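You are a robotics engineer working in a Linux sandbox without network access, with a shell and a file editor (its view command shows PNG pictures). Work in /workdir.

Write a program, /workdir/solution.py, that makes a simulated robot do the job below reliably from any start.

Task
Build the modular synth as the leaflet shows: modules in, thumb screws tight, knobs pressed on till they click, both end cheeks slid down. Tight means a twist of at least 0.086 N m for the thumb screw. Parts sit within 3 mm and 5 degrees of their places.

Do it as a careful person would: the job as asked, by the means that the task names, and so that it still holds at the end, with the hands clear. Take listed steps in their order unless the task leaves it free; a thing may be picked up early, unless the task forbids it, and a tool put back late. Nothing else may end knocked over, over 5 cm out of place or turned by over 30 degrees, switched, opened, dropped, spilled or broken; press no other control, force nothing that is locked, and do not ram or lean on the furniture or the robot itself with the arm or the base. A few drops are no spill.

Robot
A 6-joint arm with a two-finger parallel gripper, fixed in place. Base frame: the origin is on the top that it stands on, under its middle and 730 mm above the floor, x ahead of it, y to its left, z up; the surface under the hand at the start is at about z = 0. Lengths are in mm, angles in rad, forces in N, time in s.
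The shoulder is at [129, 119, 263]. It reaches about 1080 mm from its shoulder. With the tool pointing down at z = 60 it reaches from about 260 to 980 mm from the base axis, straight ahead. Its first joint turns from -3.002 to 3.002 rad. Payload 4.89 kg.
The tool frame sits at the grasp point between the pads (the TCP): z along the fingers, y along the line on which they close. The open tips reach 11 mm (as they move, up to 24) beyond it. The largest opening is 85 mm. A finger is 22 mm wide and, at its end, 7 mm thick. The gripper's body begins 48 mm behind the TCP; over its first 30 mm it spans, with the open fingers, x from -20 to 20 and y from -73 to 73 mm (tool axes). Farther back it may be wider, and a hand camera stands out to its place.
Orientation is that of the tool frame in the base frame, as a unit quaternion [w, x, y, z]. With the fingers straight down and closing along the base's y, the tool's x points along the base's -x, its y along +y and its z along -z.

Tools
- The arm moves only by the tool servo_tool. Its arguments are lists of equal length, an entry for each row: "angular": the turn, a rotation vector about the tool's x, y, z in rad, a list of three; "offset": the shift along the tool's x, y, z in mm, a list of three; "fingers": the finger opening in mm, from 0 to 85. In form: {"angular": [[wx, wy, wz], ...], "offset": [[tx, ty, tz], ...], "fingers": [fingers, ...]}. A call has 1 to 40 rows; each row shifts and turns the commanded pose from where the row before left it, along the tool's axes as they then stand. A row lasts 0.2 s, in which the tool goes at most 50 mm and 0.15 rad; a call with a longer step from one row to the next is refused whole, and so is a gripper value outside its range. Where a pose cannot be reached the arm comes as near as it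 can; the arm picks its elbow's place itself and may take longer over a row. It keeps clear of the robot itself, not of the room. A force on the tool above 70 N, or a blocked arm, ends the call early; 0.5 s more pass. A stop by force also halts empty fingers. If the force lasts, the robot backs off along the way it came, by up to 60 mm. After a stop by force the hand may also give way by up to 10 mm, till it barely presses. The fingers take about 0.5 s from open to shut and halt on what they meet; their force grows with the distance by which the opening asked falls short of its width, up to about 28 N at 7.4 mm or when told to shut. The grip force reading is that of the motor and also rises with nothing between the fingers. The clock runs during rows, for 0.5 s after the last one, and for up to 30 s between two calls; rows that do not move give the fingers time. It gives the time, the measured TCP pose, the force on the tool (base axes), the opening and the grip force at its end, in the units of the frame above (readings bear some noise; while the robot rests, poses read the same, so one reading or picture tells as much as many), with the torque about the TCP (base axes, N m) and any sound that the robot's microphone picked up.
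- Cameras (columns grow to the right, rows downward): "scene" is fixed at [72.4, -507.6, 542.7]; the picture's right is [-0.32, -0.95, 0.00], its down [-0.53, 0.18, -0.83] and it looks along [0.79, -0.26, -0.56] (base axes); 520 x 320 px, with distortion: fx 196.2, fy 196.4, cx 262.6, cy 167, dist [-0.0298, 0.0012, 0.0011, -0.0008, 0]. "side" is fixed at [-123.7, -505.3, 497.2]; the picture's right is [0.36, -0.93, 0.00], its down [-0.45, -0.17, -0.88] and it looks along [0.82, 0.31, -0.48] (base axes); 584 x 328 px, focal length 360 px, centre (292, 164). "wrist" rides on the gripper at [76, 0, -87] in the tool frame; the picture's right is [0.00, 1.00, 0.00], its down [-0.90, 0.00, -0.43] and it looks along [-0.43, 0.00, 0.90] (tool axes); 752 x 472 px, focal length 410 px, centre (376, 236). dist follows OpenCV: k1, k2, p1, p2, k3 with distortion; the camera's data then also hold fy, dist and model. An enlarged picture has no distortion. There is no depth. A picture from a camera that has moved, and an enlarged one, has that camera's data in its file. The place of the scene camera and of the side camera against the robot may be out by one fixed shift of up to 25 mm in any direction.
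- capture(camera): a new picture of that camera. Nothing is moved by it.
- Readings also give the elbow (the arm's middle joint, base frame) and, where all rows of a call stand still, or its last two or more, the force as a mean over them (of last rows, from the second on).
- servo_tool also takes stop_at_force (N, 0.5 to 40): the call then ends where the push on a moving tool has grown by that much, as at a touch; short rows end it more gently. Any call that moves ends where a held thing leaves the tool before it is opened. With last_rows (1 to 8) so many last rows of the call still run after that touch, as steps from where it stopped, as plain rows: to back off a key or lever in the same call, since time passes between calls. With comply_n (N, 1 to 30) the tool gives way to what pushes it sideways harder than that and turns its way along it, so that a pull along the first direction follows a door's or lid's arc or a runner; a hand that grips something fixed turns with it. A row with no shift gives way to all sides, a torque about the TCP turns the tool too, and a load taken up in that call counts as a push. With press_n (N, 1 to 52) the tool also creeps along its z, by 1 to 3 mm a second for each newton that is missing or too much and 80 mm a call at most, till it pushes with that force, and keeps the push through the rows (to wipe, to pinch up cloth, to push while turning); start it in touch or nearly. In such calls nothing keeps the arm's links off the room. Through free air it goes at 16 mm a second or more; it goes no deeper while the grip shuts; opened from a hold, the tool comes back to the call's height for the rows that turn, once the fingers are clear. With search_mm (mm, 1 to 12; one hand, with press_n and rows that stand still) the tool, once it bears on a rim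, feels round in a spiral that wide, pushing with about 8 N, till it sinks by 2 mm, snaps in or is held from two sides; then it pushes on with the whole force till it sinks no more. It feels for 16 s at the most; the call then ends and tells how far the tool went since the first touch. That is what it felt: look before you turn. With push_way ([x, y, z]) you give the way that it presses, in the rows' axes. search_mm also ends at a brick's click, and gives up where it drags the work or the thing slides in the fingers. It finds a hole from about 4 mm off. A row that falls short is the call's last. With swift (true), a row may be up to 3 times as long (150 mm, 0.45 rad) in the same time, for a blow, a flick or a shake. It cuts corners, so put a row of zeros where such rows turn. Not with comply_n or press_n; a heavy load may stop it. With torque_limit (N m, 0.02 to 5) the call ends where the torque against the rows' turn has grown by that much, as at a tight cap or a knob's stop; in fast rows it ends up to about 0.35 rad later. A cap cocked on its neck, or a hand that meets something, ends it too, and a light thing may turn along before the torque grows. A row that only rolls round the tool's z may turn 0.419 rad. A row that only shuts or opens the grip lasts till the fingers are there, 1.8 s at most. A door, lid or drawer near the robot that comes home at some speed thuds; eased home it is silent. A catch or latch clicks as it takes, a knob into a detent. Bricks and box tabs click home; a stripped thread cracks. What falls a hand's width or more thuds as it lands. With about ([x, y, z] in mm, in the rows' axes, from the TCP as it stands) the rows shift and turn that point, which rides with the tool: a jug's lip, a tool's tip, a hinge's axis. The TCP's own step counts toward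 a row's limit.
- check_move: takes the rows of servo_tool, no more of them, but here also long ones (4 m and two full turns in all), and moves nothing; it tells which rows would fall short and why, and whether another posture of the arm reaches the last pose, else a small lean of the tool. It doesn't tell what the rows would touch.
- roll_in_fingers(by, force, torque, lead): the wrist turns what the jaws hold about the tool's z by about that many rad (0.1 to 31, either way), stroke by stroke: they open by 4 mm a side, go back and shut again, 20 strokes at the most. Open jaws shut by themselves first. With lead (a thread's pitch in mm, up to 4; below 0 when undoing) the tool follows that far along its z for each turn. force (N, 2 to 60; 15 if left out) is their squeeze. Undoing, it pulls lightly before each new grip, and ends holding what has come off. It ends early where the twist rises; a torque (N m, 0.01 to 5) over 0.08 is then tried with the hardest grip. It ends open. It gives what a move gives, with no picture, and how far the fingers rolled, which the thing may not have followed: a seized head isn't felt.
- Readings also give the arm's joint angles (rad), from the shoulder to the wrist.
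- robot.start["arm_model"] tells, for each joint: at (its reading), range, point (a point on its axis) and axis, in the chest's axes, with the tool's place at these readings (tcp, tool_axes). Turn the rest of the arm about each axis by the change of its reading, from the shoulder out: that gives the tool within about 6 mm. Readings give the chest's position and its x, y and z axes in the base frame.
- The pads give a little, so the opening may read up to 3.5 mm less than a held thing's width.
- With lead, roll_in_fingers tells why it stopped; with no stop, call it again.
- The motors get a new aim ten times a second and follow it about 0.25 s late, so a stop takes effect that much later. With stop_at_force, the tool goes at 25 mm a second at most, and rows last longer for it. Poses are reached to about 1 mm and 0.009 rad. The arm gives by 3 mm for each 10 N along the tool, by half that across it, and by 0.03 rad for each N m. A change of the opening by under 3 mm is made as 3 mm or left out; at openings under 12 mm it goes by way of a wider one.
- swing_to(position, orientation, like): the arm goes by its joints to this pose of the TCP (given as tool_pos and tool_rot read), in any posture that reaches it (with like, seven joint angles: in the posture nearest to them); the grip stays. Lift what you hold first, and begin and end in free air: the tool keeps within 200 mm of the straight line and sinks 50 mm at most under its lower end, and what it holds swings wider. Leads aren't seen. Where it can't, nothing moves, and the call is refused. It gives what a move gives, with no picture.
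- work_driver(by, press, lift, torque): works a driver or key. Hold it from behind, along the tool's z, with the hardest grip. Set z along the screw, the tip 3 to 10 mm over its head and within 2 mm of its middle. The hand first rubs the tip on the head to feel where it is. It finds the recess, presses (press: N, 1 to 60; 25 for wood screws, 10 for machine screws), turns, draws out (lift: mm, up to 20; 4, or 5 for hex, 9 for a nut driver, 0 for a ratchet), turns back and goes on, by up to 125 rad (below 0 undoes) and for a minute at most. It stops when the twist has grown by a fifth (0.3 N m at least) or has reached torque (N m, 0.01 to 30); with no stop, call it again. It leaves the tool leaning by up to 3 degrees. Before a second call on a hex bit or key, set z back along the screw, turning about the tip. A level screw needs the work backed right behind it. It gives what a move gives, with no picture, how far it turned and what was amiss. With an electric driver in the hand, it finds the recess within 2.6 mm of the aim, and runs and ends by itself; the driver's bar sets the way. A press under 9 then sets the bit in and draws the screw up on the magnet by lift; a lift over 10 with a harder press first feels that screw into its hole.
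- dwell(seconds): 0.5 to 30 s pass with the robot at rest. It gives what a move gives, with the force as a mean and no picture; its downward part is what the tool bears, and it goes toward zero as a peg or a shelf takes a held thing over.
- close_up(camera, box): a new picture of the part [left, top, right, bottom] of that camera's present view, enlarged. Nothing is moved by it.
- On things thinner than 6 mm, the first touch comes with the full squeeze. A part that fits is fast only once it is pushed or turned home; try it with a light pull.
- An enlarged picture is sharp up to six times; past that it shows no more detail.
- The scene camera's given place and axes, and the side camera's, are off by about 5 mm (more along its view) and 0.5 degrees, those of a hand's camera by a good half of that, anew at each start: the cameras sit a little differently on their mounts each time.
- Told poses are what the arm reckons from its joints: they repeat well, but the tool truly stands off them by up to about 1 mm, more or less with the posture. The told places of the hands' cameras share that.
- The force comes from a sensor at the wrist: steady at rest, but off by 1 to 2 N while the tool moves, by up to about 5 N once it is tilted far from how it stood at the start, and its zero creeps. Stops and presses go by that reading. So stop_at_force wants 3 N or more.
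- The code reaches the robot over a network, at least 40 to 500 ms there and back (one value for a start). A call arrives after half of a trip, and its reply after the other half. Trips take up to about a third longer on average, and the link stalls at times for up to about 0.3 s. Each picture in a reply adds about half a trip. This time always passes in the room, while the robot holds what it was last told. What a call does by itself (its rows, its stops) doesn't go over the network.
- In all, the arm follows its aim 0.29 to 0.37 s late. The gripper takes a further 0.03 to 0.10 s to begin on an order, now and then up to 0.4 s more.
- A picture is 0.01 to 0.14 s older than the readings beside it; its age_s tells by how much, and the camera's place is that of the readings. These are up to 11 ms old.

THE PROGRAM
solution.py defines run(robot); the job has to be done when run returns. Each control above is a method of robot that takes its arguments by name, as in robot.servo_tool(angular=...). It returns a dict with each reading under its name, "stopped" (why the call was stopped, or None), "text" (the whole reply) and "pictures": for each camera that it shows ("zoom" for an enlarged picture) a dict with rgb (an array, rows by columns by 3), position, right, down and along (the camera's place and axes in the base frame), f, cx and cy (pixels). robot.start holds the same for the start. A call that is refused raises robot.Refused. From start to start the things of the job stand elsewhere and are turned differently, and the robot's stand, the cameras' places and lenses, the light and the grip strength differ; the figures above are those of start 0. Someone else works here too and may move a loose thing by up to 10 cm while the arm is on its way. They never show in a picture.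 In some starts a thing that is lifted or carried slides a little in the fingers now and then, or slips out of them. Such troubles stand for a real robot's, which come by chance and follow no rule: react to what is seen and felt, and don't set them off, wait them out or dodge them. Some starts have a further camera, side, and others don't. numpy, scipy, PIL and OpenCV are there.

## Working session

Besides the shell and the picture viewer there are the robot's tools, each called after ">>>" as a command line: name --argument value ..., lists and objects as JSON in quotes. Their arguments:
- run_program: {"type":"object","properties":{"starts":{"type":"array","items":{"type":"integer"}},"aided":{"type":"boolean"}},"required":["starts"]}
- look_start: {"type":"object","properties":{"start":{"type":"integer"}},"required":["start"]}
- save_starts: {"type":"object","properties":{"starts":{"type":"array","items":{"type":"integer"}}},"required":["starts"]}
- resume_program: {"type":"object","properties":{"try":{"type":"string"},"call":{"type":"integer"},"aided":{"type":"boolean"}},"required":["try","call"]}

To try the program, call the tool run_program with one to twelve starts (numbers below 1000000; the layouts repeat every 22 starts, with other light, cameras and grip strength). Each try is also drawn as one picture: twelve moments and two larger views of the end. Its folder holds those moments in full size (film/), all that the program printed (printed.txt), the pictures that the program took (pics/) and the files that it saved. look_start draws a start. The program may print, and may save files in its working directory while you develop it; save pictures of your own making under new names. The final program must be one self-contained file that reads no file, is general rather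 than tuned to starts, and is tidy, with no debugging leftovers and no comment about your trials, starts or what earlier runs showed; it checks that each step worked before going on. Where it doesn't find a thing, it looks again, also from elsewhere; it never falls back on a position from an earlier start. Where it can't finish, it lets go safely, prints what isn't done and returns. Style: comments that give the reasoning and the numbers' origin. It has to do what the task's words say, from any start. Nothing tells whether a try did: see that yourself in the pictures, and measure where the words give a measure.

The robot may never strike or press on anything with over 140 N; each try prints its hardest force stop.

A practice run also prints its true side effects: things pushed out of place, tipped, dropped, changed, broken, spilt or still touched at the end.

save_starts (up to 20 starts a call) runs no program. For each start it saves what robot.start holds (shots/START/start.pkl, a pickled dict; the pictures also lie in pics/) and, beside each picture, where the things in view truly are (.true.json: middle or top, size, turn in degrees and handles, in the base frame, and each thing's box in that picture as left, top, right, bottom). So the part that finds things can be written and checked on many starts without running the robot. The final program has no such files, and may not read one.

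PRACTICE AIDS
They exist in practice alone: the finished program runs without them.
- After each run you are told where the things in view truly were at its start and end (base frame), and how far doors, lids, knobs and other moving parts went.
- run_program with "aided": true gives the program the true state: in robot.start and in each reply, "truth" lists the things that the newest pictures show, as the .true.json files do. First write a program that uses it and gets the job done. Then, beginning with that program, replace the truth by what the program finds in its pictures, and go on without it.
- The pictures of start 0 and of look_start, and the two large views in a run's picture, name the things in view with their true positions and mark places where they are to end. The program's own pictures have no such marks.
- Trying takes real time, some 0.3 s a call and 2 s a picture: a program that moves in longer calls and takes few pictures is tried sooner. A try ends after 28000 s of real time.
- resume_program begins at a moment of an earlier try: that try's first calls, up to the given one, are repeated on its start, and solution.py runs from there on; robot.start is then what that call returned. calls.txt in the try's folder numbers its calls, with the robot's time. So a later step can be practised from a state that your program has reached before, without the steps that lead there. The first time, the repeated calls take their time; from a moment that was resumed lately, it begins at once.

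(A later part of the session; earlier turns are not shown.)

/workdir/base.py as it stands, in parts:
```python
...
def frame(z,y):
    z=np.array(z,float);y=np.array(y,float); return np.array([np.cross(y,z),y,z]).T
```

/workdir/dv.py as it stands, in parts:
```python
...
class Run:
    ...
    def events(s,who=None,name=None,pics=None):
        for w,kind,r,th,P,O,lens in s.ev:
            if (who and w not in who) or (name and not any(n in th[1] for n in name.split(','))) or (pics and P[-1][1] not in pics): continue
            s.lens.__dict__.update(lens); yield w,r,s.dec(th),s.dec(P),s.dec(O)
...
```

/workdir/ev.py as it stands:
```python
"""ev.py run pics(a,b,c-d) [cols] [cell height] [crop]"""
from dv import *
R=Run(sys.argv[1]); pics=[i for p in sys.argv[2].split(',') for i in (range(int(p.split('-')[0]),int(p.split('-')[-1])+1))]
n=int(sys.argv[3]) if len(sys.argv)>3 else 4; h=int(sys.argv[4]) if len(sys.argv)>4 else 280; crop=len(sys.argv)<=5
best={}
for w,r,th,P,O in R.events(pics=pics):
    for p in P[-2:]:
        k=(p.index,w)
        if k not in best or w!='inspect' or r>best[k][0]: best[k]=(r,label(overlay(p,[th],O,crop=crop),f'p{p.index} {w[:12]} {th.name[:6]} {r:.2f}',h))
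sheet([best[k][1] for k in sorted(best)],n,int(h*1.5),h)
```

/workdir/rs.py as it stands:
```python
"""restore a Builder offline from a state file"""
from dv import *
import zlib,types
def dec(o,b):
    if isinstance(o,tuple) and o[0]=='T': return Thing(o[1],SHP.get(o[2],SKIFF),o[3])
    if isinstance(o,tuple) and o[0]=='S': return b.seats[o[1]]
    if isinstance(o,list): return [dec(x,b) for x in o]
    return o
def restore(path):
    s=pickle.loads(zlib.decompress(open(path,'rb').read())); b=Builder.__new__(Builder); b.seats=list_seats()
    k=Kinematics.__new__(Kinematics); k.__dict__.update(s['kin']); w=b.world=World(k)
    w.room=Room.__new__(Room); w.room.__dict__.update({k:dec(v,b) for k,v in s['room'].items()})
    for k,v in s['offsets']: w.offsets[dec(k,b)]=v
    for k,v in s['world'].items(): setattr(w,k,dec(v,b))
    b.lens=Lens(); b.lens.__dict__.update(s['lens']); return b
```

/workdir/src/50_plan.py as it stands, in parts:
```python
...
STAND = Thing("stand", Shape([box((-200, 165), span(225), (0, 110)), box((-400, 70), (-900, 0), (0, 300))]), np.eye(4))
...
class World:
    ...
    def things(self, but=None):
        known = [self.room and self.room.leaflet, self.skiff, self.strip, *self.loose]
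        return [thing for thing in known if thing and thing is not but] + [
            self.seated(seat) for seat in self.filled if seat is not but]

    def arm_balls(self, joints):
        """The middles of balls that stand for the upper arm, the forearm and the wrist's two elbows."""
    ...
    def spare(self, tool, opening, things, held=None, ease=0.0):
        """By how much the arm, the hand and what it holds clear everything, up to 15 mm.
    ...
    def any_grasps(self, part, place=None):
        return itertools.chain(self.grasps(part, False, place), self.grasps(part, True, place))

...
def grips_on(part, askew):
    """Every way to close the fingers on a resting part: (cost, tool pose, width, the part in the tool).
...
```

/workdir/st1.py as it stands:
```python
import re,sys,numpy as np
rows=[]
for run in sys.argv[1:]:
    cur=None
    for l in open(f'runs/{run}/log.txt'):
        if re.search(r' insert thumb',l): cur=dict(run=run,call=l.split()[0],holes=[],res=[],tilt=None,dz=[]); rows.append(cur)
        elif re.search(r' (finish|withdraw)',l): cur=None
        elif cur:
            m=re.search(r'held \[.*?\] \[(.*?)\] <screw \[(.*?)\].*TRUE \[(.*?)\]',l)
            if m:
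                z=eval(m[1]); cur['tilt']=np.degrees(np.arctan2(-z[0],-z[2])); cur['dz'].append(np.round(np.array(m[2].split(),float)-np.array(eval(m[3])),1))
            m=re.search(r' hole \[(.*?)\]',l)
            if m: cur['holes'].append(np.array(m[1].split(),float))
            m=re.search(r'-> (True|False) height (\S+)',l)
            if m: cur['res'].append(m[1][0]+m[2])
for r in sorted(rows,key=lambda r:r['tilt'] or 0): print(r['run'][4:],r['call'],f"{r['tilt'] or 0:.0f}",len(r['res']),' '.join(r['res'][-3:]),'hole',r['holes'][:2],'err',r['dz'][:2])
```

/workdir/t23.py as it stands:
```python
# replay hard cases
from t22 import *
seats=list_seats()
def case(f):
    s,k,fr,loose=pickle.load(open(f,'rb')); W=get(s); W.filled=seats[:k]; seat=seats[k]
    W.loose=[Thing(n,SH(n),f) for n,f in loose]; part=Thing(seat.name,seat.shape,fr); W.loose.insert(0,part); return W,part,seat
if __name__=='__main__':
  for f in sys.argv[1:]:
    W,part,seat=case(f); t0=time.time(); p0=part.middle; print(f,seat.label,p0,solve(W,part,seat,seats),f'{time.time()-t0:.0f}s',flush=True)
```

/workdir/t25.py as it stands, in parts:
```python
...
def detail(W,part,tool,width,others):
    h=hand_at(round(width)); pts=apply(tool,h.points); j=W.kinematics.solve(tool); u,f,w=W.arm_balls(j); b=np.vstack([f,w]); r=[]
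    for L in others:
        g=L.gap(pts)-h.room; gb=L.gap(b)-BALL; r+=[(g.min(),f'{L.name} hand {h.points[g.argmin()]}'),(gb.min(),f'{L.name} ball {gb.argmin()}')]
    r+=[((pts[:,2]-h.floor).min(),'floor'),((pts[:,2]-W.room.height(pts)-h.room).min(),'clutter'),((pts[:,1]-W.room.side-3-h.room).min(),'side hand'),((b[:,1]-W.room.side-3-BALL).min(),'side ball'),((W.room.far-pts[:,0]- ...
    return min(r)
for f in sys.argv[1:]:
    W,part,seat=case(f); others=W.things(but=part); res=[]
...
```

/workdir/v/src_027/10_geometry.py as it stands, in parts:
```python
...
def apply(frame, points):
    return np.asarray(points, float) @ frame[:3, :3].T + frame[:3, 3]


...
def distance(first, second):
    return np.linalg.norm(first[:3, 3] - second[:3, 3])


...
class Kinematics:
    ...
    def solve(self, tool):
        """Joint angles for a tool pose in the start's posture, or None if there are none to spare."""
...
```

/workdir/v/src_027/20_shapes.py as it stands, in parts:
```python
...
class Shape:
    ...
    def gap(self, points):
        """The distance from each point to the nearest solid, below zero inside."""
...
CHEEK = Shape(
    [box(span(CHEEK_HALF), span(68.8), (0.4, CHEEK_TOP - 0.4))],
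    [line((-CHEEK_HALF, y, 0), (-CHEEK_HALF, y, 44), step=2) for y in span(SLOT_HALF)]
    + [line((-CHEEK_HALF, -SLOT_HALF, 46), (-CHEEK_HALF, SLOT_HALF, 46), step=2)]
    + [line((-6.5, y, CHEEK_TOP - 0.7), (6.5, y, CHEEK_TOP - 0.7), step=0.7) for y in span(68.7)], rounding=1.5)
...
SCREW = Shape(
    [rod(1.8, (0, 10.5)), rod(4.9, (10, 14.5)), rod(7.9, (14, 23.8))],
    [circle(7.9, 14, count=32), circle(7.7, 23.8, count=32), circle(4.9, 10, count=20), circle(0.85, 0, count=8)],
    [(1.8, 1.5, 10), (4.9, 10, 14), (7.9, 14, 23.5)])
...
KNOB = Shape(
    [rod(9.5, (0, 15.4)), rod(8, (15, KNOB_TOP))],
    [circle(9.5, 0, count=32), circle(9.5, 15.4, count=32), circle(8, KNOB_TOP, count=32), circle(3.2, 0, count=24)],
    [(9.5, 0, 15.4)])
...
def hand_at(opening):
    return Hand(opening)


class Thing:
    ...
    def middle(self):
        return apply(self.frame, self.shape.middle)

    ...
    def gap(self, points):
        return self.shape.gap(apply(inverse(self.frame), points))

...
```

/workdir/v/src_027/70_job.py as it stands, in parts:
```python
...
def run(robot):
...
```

```bash
cd /workdir; for r in 47 50 56; do echo == $r; grep -B7 'left the fingers' runs/027_start$r/log.txt | grep -v 'merit\|best_of' | cut -c1-230; done; grep -A22 'left the fingers' runs/027_start56/log.txt | grep 'ODD\|loose' | cut -c1-250; grep -h 'ODD' runs/027_start{47,50}/log.txt | cut -c1-150
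```

```text
== 47
 144 p49     486      ~servo n28 f -> [765.7, -158.0, 104.0] w32.3 F[-1.0, -0.2, 0.3] 
 146 p50     491      ~servo n19 f4.0 -> [798.8, -155.7, 25.2] w32.3 F[-1.0, 0.2, -0.2] 
 147 p50     492      ~servo n3 f -> [798.8, -155.8, 25.2] w15.3 F[-0.9, 0.5, 0.1] 
 148 p50     495      ~servo n9 f -> [798.6, -155.8, 108.2] w15.3 F[-0.9, -0.5, -0.5] 
 148 p50     495     put_down .
 149 p50     503      ~servo n40 f -> [414.5, -57.0, 106.7] w0.0 F[-0.4, 0.3, -0.1] stopped in row 37: the held thing left the tool; the commanded pose is heard: thud
 149 p50     503      !!! Lost the screw left the fingers
--
 199 p68     761     -> True <screw [ 799.4 -384.5    7.9] yaw 125.4 z[-0.58, 0.81, 0.0]> TRUE [799.0, -385.0, 8.0] yaw 126.0 tilt 91
 199 p68     761    take <screw [ 799.4 -384.5    7.9] yaw 125.4 z[-0.58, 0.81, 0.0]> grasp(tilt 35 w16 o32 askew False)
 200 p68     765     ~servo n12 f -> [774.9, -350.0, 108.3] w31.6 F[-0.8, -1.4, -1.2] 
 202 p69     770     ~servo n19 f4.0 -> [788.5, -372.2, 27.7] w31.6 F[-0.7, -1.0, -1.2] 
 203 p69     772     ~servo n3 f -> [788.6, -372.2, 27.7] w15.5 F[-0.5, -1.0, -1.1] 
 204 p69     774     ~servo n9 f -> [789.0, -371.6, 110.6] w0.0 F[-0.7, -1.5, -1.7] stopped in row 9: the held thing left the tool; the commanded pose is 
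 204 p69     774     !!! Lost the screw left the fingers
== 50
 285 p85    1184     ~servo n30 f -> [588.6, -37.8, 100.1] w31.9 F[-0.4, -2.5, -0.6] 
 287 p86    1190     ~servo n19 f4.0 -> [628.4, -38.9, 24.3] w31.9 F[-1.0, -2.4, -1.4] 
 288 p86    1191     ~servo n3 f -> [628.4, -38.8, 24.3] w15.6 F[-1.0, -1.8, -0.6] 
 289 p86    1194     ~servo n9 f -> [627.9, -38.7, 106.8] w15.6 F[-0.8, -2.7, -1.7] 
 289 p86    1194   insert thumb screw of the amplifier
 290 p86    1202    ~servo n40 f -> [523.1, -296.0, 123.8] w0.0 F[-0.4, 0.1, -0.3] stopped in row 35: the held thing left the tool; the commanded pose is
 290 p86    1202    !!! Lost the screw left the fingers
== 56
 368 p109   1503     -> True <blue knob [ 285.4 -481.3    8.5] yaw 0.0> TRUE [544.0, -272.0, 66.0] yaw 17.0 tilt 0
 368 p109   1503    take <blue knob [ 285.4 -481.3    8.5] yaw 0.0> grasp(tilt 12 w19 o35 askew False)
 369 p109   1510     ~servo n15 f -> [297.8, -478.2, 113.4] w35.3 F[-0.5, 0.8, 0.3] 
 371 p110   1515     ~servo n19 f4.0 -> [289.7, -480.1, 28.9] w35.3 F[-0.5, 0.7, 0.2] 
 372 p110   1517     ~servo n3 f -> [289.6, -480.1, 28.8] w18.7 F[-0.4, 0.8, 0.0] 
 373 p110   1519     ~servo n9 f -> [289.5, -479.7, 102.4] w0.0 F[-0.3, 1.1, -0.3] stopped in row 8: the held thing left the tool; the commanded pose is 
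 373 p110   1519     !!! Lost the blue knob left the fingers
 394 p120   1555    loose white knob[951, -204] white knob[337, -238] cheek[875, -375] cheek[328, -348] blue knob[342, -480]s1 white knob[128, -281]s1 white knob[182, -281]s1
 152 p51     511    ODD thumb screw [423.0, 398.0, -718.0] -61.0 180
 207 p70     782    ODD thumb screw [743.0, -307.0, 12.0] 104.0 180
```

View /workdir/runs/027_start56/film.png

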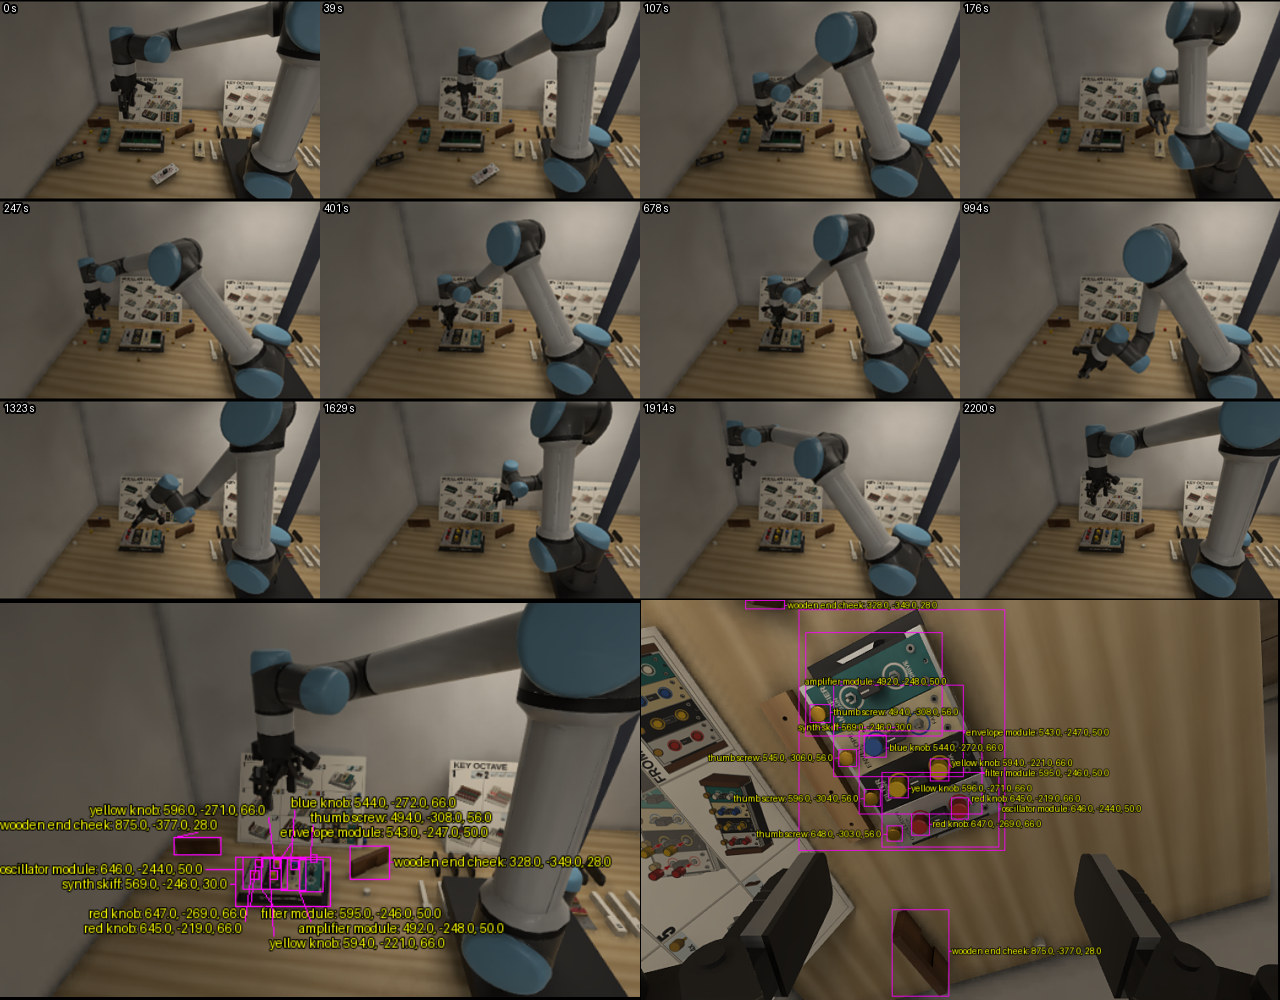

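```bash
cd /workdir && grep -A45 'left the fingers' runs/027_start56/log.txt | tail -28 | grep -v '~servo' | cut -c1-250; ./py ev.py 027_start56 121,122 2 470 nocrop; cp v/a.png v/b.png; ls runs/027_start50/pics | sed -n 250,290p | grep png | head -30 | tr '\n' ' '
```

```text
 394 p120   1555    inspect <blue knob [ 342.5 -480.4    9.3] yaw -6.6 z[0.99, -0.12, 0.0]>
 396 p121   1568     best_of 0.26 blue knob
 396 p121   1568     best_of 0.58 blue knob
 396 p121   1568     best_of 0.23 blue knob
 396 p121   1568     best_of 0.25 blue knob
 396 p121   1568     best_of 0.47 blue knob
 396 p121   1568     best_of 0.23 blue knob
 398 p122   1571     either_end 0.60 <blue knob [ 343.  -480.7    9.3] yaw 88.9 z[0.02, 1.0, 0.0]> stage 1
 398 p122   1571     -> True <blue knob [ 343.  -480.7    9.3] yaw 88.9 z[0.02, 1.0, 0.0]> TRUE [544.0, -272.0, 66.0] yaw 17.0 tilt 0
 398 p122   1571    bring_nearer <blue knob [ 343.  -480.7    9.3] yaw 88.9 z[0.02, 1.0, 0.0]>
 398 p122   1571    !!! Lost no blue knob was found that the hand can get at
 398 p122   1571   withdraw
 399 p122   1585   survey
 417 p131   1614    support 0.74 in survey
 417 p131   1614    lens [1.6 1.1 2.5] skiff <skiff [ 569.4 -245.4   26. ] yaw -178.1> far 994.0 leaflet [ 560.3 -444.3]
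 417 p131   1614    loose white knob[951, -203] cheek[875, -375] white knob[338, -238] cheek[328, -348] blue knob[343, -481]s1 white knob[129, -280]s1 white knob[184, -280]
416_wrist.png 418_wrist.png 420_wrist.png 422_wrist.png 426_wrist.png 428_wrist.png 430_wrist.png 432_wrist.png 434_wrist.png 436_wrist.png 438_wrist.png 440_wrist.png 442_wrist.png 445_wrist.png 447_wrist.png 449_wrist.png 451_wrist.png 453_wrist.png 455_wrist.png 457_wrist.png 459_wrist.png 
```

View /workdir/v/b.png

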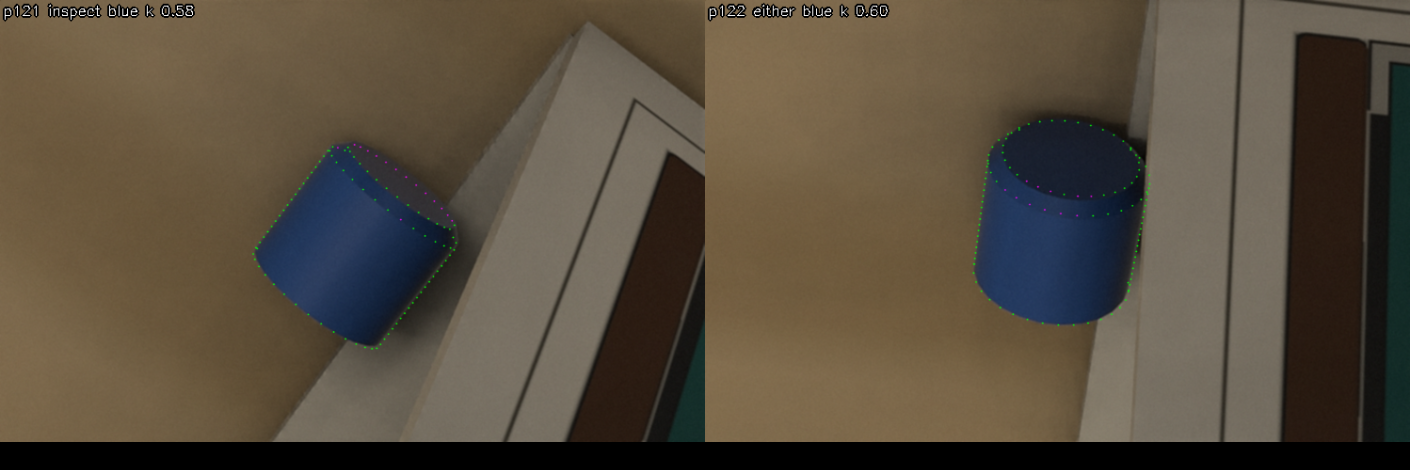

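```bash
cd /workdir && cat > st2.py <<'E'
import re,glob,sys,numpy as np
for f in sorted(glob.glob('runs/0[2-9]*/log.txt')):
    if f[5:8] in('025','026') or f[5:8]<sys.argv[1]: continue
    L=open(f).read().splitlines(); loose=[]
    for i,l in enumerate(L):
        m=re.search(r'the (.*) left the fingers',l)
        if m and '!!!' in l:
            name=m[1]; pos=re.search(r'-> (\[.*?\])',L[i-1]); ctx=next(x for x in L[i::-1] if re.search(r'\d +(take|put_down|insert|thread|lower) ',x))
            before=next(x for x in L[i::-1] if ' loose ' in x); after=next((x for x in L[i:] if ' loose ' in x),''); sk=next(x for x in L[i::-1] if 'skiff <skiff' in x)
            g=lambda s:[(np.array(eval(a)),b) for a,b in re.findall(name+r'(\[.*?\])(s\d)?',s)]
            new=[(p.tolist(),s) for p,s in g(after) if not any(np.linalg.norm(p-q)<6 for q,_ in g(before))]
            p=np.array(eval(pos[1])) if pos else np.zeros(3); s=np.array(re.search(r'skiff \[(.*?)\]',sk)[1].split(),float)
            print(f[5:-8],name,re.search(r'(take|put_down|insert|thread|lower)',ctx)[1],np.round(p).astype(int),'skiff dist',int(np.linalg.norm((p-s)[:2])),'->',[(q,t,int(np.linalg.norm(q-p[:2]))) for q,t in new][:2])
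E
./py st2.py 020
```

```text
022_start13 envelope take [ 315 -392  140] skiff dist 425 -> [([329, -388], '', 14)]
022_start13 screw insert [ 529 -133  101] skiff dist 153 -> [([604, -190], '', 94)]
022_start13 screw insert [ 543 -129  103] skiff dist 140 -> [([582, -166], '', 53)]
022_start15 filter insert [ 731 -174  158] skiff dist 107 -> [([795, -225], '', 81)]
022_start16 envelope insert [ 413 -265  155] skiff dist 223 -> [([343, -224], '', 81)]
022_start16 envelope insert [ 452 -252  161] skiff dist 182 -> [([370, -234], '', 83)]
022_start16 screw insert [485 -85 109] skiff dist 182 -> [([486, -153], '', 68)]
022_start16 screw put_down [ 450 -329  121] skiff dist 219 -> [([527, -382], '', 94)]
022_start18 amplifier take [ 870 -290  139] skiff dist 265 -> []
022_start20 yellow knob take [ 711 -344   90] skiff dist 179 -> [([705, -337], '', 8)]
023_start11 screw insert [607 -32 115] skiff dist 222 -> [([451, -37], 's1', 156)]
023_start6 screw insert [630 -79 115] skiff dist 223 -> [([568, -76], 's1', 61)]
023_start6 screw put_down [421 -55  46] skiff dist 259 -> [([372, -44], 's1', 49), ([562, -79], '', 143)]
023_start8 screw take [605 -60  86] skiff dist 225 -> [([638, -61], '', 32)]
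023_start8 blue knob insert [ 858 -330  127] skiff dist 252 -> [([937, -375], '', 90)]
023_start9 screw put_down [388   0 102] skiff dist 244 -> [([797, -36], 's1', 410), ([386, 138], 's1', 138)]
023_start9 screw take [813  13  97] skiff dist 276 -> [([802, 39], '', 28)]
024_start27 screw put_down [424   5  73] skiff dist 243 -> [([430, 11], '', 8)]
024_start27 cheek take [ 352 -393  142] skiff dist 395 -> [([350, -395], '', 2)]
024_start28 filter put_down [639 -48  88] skiff dist 255 -> [([639, -38], '', 10)]
024_start28 screw insert [ 633 -140  116] skiff dist 171 -> [([594, -149], '', 39)]
024_start37 oscillator take [ 359 -149  138] skiff dist 277 -> [([423, -163], 's1', 65)]
024_start37 oscillator take [620  40 139] skiff dist 166 -> [([593, 34], '', 27)]
024_start37 screw put_down [403   5  58] skiff dist 268 -> [([411, -26], '', 32)]
024_start40 screw insert [ 620 -104  118] skiff dist 131 -> [([569, -147], 's1', 67)]
024_start42 cheek put_down [697 -90 132] skiff dist 189 -> [([754, -118], 's2', 63)]
027_start47 screw put_down [414 -57 107] skiff dist 205 -> []
027_start47 screw take [ 789 -372  111] skiff dist 312 -> [([742, -307], 's1', 79)]
027_start50 screw insert [ 523 -296  124] skiff dist 20 -> []
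027_start53 envelope take [ 241 -190  132] skiff dist 348 -> [([238, -176], '', 14)]
027_start53 envelope take [757 -54 117] skiff dist 193 -> [([744, -60], '', 14)]
027_start53 red knob take [ 299 -295  106] skiff dist 323 -> [([293, -253], 's2', 42)]
027_start53 red knob take [398   9 115] skiff dist 242 -> [([511, -79], '', 143)]
027_start56 blue knob take [ 290 -480  102] skiff dist 365 -> [([342, -480], 's1', 52)]
```

```bash
cd /workdir && ./py st1.py $(cd runs; ls -d 027*) | awk '$4!=1' | cut -c1-220; for r in 45 49; do grep -B14 'met something -4' runs/027_start$r/log.txt | grep -v 'fit_held\|measure_held\|support' | cut -c1-200; done; grep -B12 'no red knob' runs/027_start45/log.txt | grep -v best_of| cut -c1-200;  grep -B16 'no screw was' runs/027_start49/log.txt | grep -v best_of| cut -c1-200; grep ' loose ' runs/027_start4{5,9}/log.txt | cut -c1-420
```

```text
start49 121 -61 0  hole [] err [array([ 1.1,  0.3, -0.9]), array([ 0. ,  0.5, -3.1])]
start52 154 -61 4 F13.9 F13.2 T3.8 hole [array([-0.6, -0.4, -1.2]), array([-0.9, -0.3, -1.2])] err [array([-1. , -0.2, -0.8]), array([-0.7,  0. , -1.1])]
start54 175 -61 5 F12.5 F13.1 T4.1 hole [array([ 0.4,  0.6, -1.6]), array([ 0.1,  0.5, -1.4])] err [array([ 0. ,  0. , -0.1]), array([-0.1,  0.1, -1.6])]
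start54 275 -60 10 F13.9 F13.4 F13.4 hole [array([-0. ,  0.7, -1.3]), array([-0.3,  0.7, -1.5])] err [array([-1.1,  0.6, -1.5]), array([-0.9,  0. , -1.3])]
start52 210 -60 10 F13.6 F14.1 T3.0 hole [array([ 0.1,  0.3, -0.9]), array([-0.5,  0.8, -1.1])] err [array([-1.6, -0.4, -0.4]), array([-0.9, -0.5, -0.7])]
start45 148 -60 0  hole [] err [array([-1.6,  1.4, -4.6]), array([-1.7,  1.3, -3.9])]
start50 289 0 0  hole [] err []
start54 367 36 2 F14.3 T4.1 hole [array([-0. ,  0.5, -0.4]), array([-0.1,  0.4, -0.4])] err [array([-0.4,  0.5, -0.5]), array([-0.7,  1.3, -0.4])]
start52 110 36 2 F14.0 T3.2 hole [array([-0. ,  0.9, -0.9]), array([-0. ,  1.1, -1. ])] err [array([-0.4,  1. , -0.9]), array([-1.1,  0.7, -0.9])]
start53 320 37 2 F14.8 T3.9 hole [array([-0.3, -0.5, -0.2]), array([ 0.6, -0.3, -0.2])] err [array([-1.4,  1.3, -0.5]), array([-0.3,  1.1,  0.3])]
start55 243 38 2 F14.9 T4.2 hole [array([ 0.6, -0.3,  0. ]), array([ 0.9,  0. , -0. ])] err [array([ 0. ,  0. , -0.2]), array([-0.8, -1.2,  0.5])]
start46 242 39 2 F15.7 T4.0 hole [array([ 0.2,  0.2, -0.1]), array([ 0.4,  0.3, -0.2])] err [array([-0.6,  0.1,  0.8]), array([-0.8, -0.9,  0.9])]
start46 147 45 6 F14.0 F13.8 T3.4 hole [array([-0.7,  1.4, -0.8]), array([-0.7,  1.5, -0.8])] err [array([-0.7,  0.7,  0.2]), array([-1.4,  1.8,  0.3])]
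start51 214 48 10 F14.6 F11.8 F14.5 hole [array([ 2.1, -1.9, -0.1]), array([ 2.1, -2. , -0.2])] err [array([ 1.5, -1. , -0.6]), array([ 1.7, -0.9, -0.1])]
 149 p50     494    measure_skiff thumb screw of the filter
 150 p51     494      held [-15.1  -0.7  34.2] [0.861, -0.001, -0.509] <screw [654.4 -85.6 102.4] yaw 127.4 z[-0.05, 0.06, 1.0]> TRUE [656.0, -87.0, 107.0] yaw -54.0 tilt 1
 150 p51     494     refit thumb screw of the filter .
 150 p51     494      skiff <skiff [ 700.8 -131.7   26.2] yaw 21.4> seat <screw [655.4 -86.3  56.2] yaw 21.5>
 150 p51     494    thread thumb screw of the filter (0, 0)
 151 p51     497     ~servo n5 f8.0 -> [674.9, -99.9, 89.6] w16.1 F[-5.0, -3.2, 0.3] 
 152 p51     499     ~servo n9 f4.0 -> [675.8, -100.6, 80.4] w16.1 F[-4.8, -2.8, 1.2] stopped in row 9: the force on the tool changed by as much as was aske
 152 p51     499     measure_hole thumb screw of the filter
 153 p52     499       held [-15.1  -0.4  33.9] [0.862, -0.001, -0.507] <screw [662.3 -83.7  62.1] yaw 127.5> TRUE [664.0, -85.0, 66.0] yaw -54.0 tilt 3
 153 p52     499      !!! Trouble the screw's tip met something -4 mm above the panel
 122 p43     308    measure_skiff thumb screw of the oscillator
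 123 p44     308      held [-12.3   0.6  31.1] [0.818, 0.0, -0.576] <screw [ 544.1 -100.7  108.1] yaw 132.6> TRUE [543.0, -101.0, 109.0] yaw -47.0 tilt 1
 123 p44     308     refit thumb screw of the oscillator .
 123 p44     308      skiff <skiff [ 637.2 -115.9   27. ] yaw 28.7> seat <screw [ 541.5 -101.3   56.9] yaw 28.7>
 123 p44     308    thread thumb screw of the oscillator (0, 0)
 124 p44     311     ~servo n5 f8.0 -> [560.3, -111.6, 87.7] w15.9 F[0.4, 2.0, 2.4] 
 125 p44     313     ~servo n10 f4.0 -> [560.2, -111.7, 80.9] w15.9 F[0.5, 1.3, 3.4] stopped in row 8: the force on the tool changed by as much as was aske
 125 p44     313     measure_hole thumb screw of the oscillator
 126 p45     313       held [-14.5   0.5  31.4] [0.876, 0.002, -0.482] <screw [548.  -97.5  62.9] yaw 132.5 z[-0.07, 0.07, 0.99]> TRUE [548.0, -98.0, 66.0] yaw -47.0 tilt 1
 126 p45     313      !!! Trouble the screw's tip met something -4 mm above the panel
 302 p96    1239     -> False <clutter [  40.7 -260.4    9.3] yaw 178.0 z[-1.0, 0.03, 0.0]> 
 302 p96    1239    inspect <red knob [  50.1 -304.8    9.3] yaw -26.0 z[0.9, -0.44, 0.0]>
 303 p96    1242     ~servo n6 f -> [128.3, -326.5, 219.4] w85.1 F[-0.5, -0.6, 0.2] 
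 305 p97    1251     ~servo n40 f -> [201.9, -271.5, 190.8] w85.1 F[-0.9, -2.3, 0.5] 
 306 p97    1252     ~servo n2 f -> [183.6, -266.8, 186.0] w85.1 F[-0.7, -2.1, 1.2] 
 307 p98    1252     -> False <clutter [  50.1 -304.8    9.3] yaw -26.0 z[0.9, -0.44, 0.0]> 
 307 p98    1252    !!! Lost no red knob was found that the hand can get at
 243 p78    1022  build thumb screw of the amplifier
 243 p78    1022   fetch thumb screw of the amplifier
 243 p78    1022    inspect <screw [ 871.1 -537.3    7.9] yaw 89.4 z[0.01, 1.0, 0.0]>
 244 p78    1028     ~servo n21 f -> [869.2, -498.4, 155.8] w85.1 F[-0.5, 1.1, -1.5] 
 245 p79    1028     -> True <screw [ 871.  -537.9    7.9] yaw 88.4 z[0.03, 1.0, 0.0]> TRUE [871.0, -538.0, 8.0] yaw 88.0 tilt 91
 245 p79    1028    bring_nearer <screw [ 871.  -537.9    7.9] yaw 88.4 z[0.03, 1.0, 0.0]>
 245 p79    1028    !!! Lost no screw was found that the hand can get at
runs/027_start45/log.txt:  31 p15      42    loose white knob[877, -343] cheek[395, -546] red knob[508, -144] cheek[955, -427] yellow knob[741, -363] blue knob[846, -399] oscillator[513, -253] amplifier[899, -227] yellow knob[586, -462] envelope[424, -258] white knob[445, -362] red knob[984, -489] screw[785, -340] blue knob[522, -380] screw[420, -417] screw[852, -447] screw[647, -364] filter[1064, -176] red knob[109,
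runs/027_start45/log.txt: 174 p62     529    loose white knob[877, -342] blue knob[846, -399] yellow knob[741, -363] red knob[508, -144] cheek[955, -427] blue knob[522, -380] yellow knob[586, -462] white knob[446, -362] screw[852, -447] screw[648, -364] cheek[395, -546] red knob[108, -259]s1 white knob[172, -339]s1 red knob[41, -260]s1 red knob[50, -305]s1 white knob[336, -329]s1
runs/027_start45/log.txt: 326 p107   1278    loose white knob[877, -343] cheek[395, -546] blue knob[846, -399] yellow knob[741, -363] yellow knob[586, -461] red knob[984, -489] cheek[955, -427] blue knob[522, -379] white knob[446, -362] red knob[106, -260]s1 red knob[105, -302]s1 white knob[280, -332]s1 white knob[332, -331]
runs/027_start49/log.txt:  31 p15      47    loose oscillator[420, -180] white knob[931, -263] cheek[892, -368] red knob[778, -302] red knob[222, -366] yellow knob[258, -316] yellow knob[839, -289] envelope[327, -188] blue knob[887, -95] screw[504, -293] screw[460, -331] blue knob[348, -283] screw[784, -400] amplifier[844, -193] white knob[365, -341] cheek[346, -393] filter[971, -105] screw[871, -537] white knob[178,
runs/027_start49/log.txt: 147 p55     346    loose cheek[892, -368] red knob[222, -366] white knob[931, -263] yellow knob[839, -289] red knob[777, -302] blue knob[887, -95] yellow knob[258, -316] blue knob[348, -283] screw[460, -331] screw[784, -400] white knob[364, -341] cheek[345, -393] screw[871, -537] white knob[179, -278]s1 white knob[238, -283]s1
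runs/027_start49/log.txt: 264 p88    1062    loose cheek[892, -368] red knob[777, -302] white knob[931, -263] yellow knob[839, -290] red knob[222, -366] yellow knob[258, -316] blue knob[887, -95] blue knob[347, -283] cheek[345, -393] white knob[365, -341] screw[871, -538] white knob[179, -281]s1 white knob[1027, 154]s1
```

```bash
cd /workdir && ./py st1.py $(cd runs; ls -d 024* 027*) | awk '{k=int(($3+62.5)/5)*5-60; n[k]++; s[k]=s[k]" "$4} END{for(k in n) print k, n[k], s[k]}' | sort -n; cat > t27.py <<'E'
import t25
from t25 import *
from rs import restore
def load_case(run,pic,who):
    R=Run(run); w,r,th,P,O=list(R.events(who=who,pics=[pic]))[-1]
    if who==['inspect']: w,r,th,P,O=max(R.events(who=who,pics=[pic]),key=lambda e:e[1])
    b=restore(sorted(glob.glob(f'runs/{run}/state_*'))[-1] if run.endswith('56') else f'runs/{run}/state_0243_build.pkl'); W=b.world
    W.loose=[th]+[o for o in O if o.shape in (CHEEK,KNOB,SCREW) and o.middle[2]<40]; W.room.leaflet=next(o for o in O if o.name=='leaflet')
    return W,th,next(s for s in b.seats if s not in W.filled),b.seats
if __name__=='__main__':
  for a in (('027_start56',122,['either']),('027_start49',79,['inspect'])):
    W,part,seat,seats=load_case(*a); others=W.things(but=part); res=[]
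    print(a,part.middle,part.frame[:3,2],'leaflet',W.room.leaflet.frame[:3,3],'side',W.room.side,seat.label)
    for askew in (0,1):
        for cost,tool,width,held in grips_on(part,askew):
            if W.kinematics.solve(tool) is not None: res.append((*detail(W,part,tool,width+6,others),askew,width,tool,cost))
    res.sort(key=lambda r:-r[0]); print(len(res),'reachable')
    for r in res[:6]: print('  ',round(r[0],1),r[1],r[2],r[3],r[4][:3,2],r[4][:3,0],round(r[5],1),'all',round(W.spare(r[4],r[3]+6,others+[part]),1))
    print(len(list(W.any_grasps(part))))
E
sed -i 's/^for f in sys.argv\[1:\]:/for f in sys.argv[1:] if __name__=="__main__" else []:/' t25.py; ./py t27.py
```

```text
-60 12  0 4 5 1 10 10 10 0 1 0 1 2
-55 6  1 1 1 1 1 1
0 6  1 1 1 0 0 0
35 48  1 1 1 1 3 1 1 1 1 1 1 1 1 2 1 1 1 2 1 1 1 1 1 1 1 1 1 1 1 1 1 1 1 1 1 1 1 2 1 1 1 2 1 1 1 1 1 1
40 18  1 1 1 1 1 1 1 1 1 1 1 3 1 1 2 2 1 2
45 10  6 1 2 2 1 1 1 1 5 1
50 1  10
('027_start56', 122, ['either']) [ 343.01 -480.7     9.32] [0.02 1.   0.  ] leaflet [ 560.89 -445.15    0.  ] side -644.0 front blue knob
3192 reachable
   1.9 clutter 1 17 [ 0.21 -0.   -0.98] [ 0.98 -0.02  0.21] 2.8 all -25.2
   1.9 clutter 1 17 [ 0.21 -0.   -0.98] [-0.98  0.02 -0.21] 2.9 all -25.2
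   1.9 clutter 1 17 [ 0.4   0.08 -0.91] [0.9  0.17 0.41] 3.1 all -62.7
   1.9 clutter 1 17 [ 0.37  0.16 -0.91] [-0.84 -0.36 -0.41] 3.1 all -53.3
   1.9 clutter 1 17 [ 0.4   0.08 -0.91] [-0.9  -0.17 -0.41] 3.2 all -62.7
   1.9 clutter 1 17 [ 0.37  0.16 -0.91] [-0.84 -0.36 -0.41] 4.0 all -56.8
0
('027_start49', 79, ['inspect']) [ 871.04 -537.86    7.9 ] [0.03 1.   0.  ] leaflet [ 618.73 -449.99    0.  ] side -646.0 thumb screw of the amplifier
870 reachable
   -0.6 leaflet hand [ 31.62 -21.08 -78.  ] 1 24 [ 0.02 -0.37 -0.93] [-0.98  0.2  -0.1 ] 7.0 all -0.6
   -1.9 leaflet hand [ 26.87 -26.87 -78.  ] 1 24 [ 0.04 -0.41 -0.91] [-0.91  0.36 -0.19] 8.0 all -1.9
   -1.9 leaflet hand [-26.87  26.87 -78.  ] 1 24 [ 0.04 -0.41 -0.91] [ 0.91 -0.36  0.19] 7.5 all -1.9
   -2.4 leaflet hand [-36.  20. -82.] 1 24 [ 0.02 -0.37 -0.93] [ 0.98 -0.2   0.1 ] 6.8 all -2.4
   -3.8 leaflet hand [ 14.   -49.88 -58.16] 1 16 [-0.04 -0.52 -0.85] [-0.64  0.67 -0.38] 8.0 all -3.8
   -3.8 leaflet hand [-14.    49.88 -58.16] 1 16 [-0.04 -0.52 -0.85] [ 0.64 -0.67  0.38] 7.1 all -3.8
0
```

```bash
cd /workdir && cat > t28.py <<'E'
from t27 import *
W,part,seat,seats=load_case('027_start56',122,['either']); others=W.things(but=part); res=[]
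for askew in (0,1):
    for cost,tool,width,held in grips_on(part,askew):
        j=W.kinematics.solve(tool)
        if j is None: continue
        d=detail(W,part,tool,width+6,others); pts=apply(tool,hand_at(width+6).points); u,f,w=W.arm_balls(j); balls=np.vstack([f,w])
        own=np.array([spatial.distance.cdist(u,pts).min()-31,spatial.distance.cdist(f,pts).min(),STAND.gap(balls).min()])-62
        res.append((min(d[0],own.min()),d,own,width,tool,j,cost))
res.sort(key=lambda r:-r[0])
for r in res[:8]+sorted(res,key=lambda r:-r[1][0])[:2]: print(round(r[0],1),round(r[1][0],1),r[1][1],r[2],r[3],r[4][:3,2],r[4][:3,0],r[5],round(r[6],1))
print(W.kinematics.shoulder)
E
./py t28.py
```

```text
-2.4 -2.4 leaflet hand [-11.    11.5   -4.51] [290.37  71.98   8.49] 17 [ 0.09 -0.3  -0.95] [-0.91  0.37 -0.2 ] [-1.28  0.64  2.22  3.17  1.57 -0.87] 5.7
-2.4 -2.4 leaflet hand [ 11.   -11.5   -4.51] [290.37  71.98   8.49] 17 [ 0.09 -0.3  -0.95] [ 0.91 -0.37  0.2 ] [-1.28  0.64  2.22  3.17  1.57  2.27] 5.6
-2.4 -2.4 leaflet hand [-7.5  21.75  7.28] [279.44  66.24  20.3 ] 17 [ 0.04 -0.41 -0.91] [-0.92  0.35 -0.19] [-1.23  0.67  2.24  3.33  1.67 -0.86] 7.1
-2.4 -2.4 leaflet hand [  7.5  -21.75   7.28] [279.44  68.16  20.3 ] 17 [ 0.04 -0.41 -0.91] [ 0.92 -0.35  0.19] [-1.23  0.67  2.24  3.33  1.67  2.29] 7.0
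-2.6 -2.6 leaflet hand [-2.5  25.    7.28] [287.1   56.36  40.67] 17 [-0.05 -0.41 -0.91] [-0.83  0.53 -0.19] [-1.19  0.67  2.21  3.26  1.77 -0.62] 7.9
-2.6 -2.6 leaflet hand [  2.5  -25.     7.28] [287.1   64.91  40.67] 17 [-0.05 -0.41 -0.91] [ 0.83 -0.53  0.19] [-1.19  0.67  2.21  3.26  1.77  2.52] 7.8
-2.7 -2.7 leaflet hand [ -2.5  -26.    -4.67] [229.47  57.09  11.3 ] 19 [-0.01 -0.71 -0.71] [-0.01 -0.71  0.71] [-1.14  0.9   2.28  3.92  1.89 -2.81] 1.0
-2.7 -2.7 leaflet hand [-7.5  18.5   7.28] [273.44  73.03   0.57] 17 [ 0.12 -0.39 -0.91] [-0.97  0.15 -0.19] [-1.29  0.67  2.27  3.36  1.56 -1.09] 6.3
-25.2 1.9 clutter [319.91  80.95 -25.25] 17 [ 0.21 -0.   -0.98] [ 0.98 -0.02  0.21] [-1.4   0.6   2.09  2.73  1.37  1.77] 2.8
-25.2 1.9 clutter [319.91  80.95 -25.25] 17 [ 0.21 -0.   -0.98] [-0.98  0.02 -0.21] [-1.4   0.6   2.09  2.73  1.37 -1.37] 2.9
[ 59.9   0.  263. ]
```

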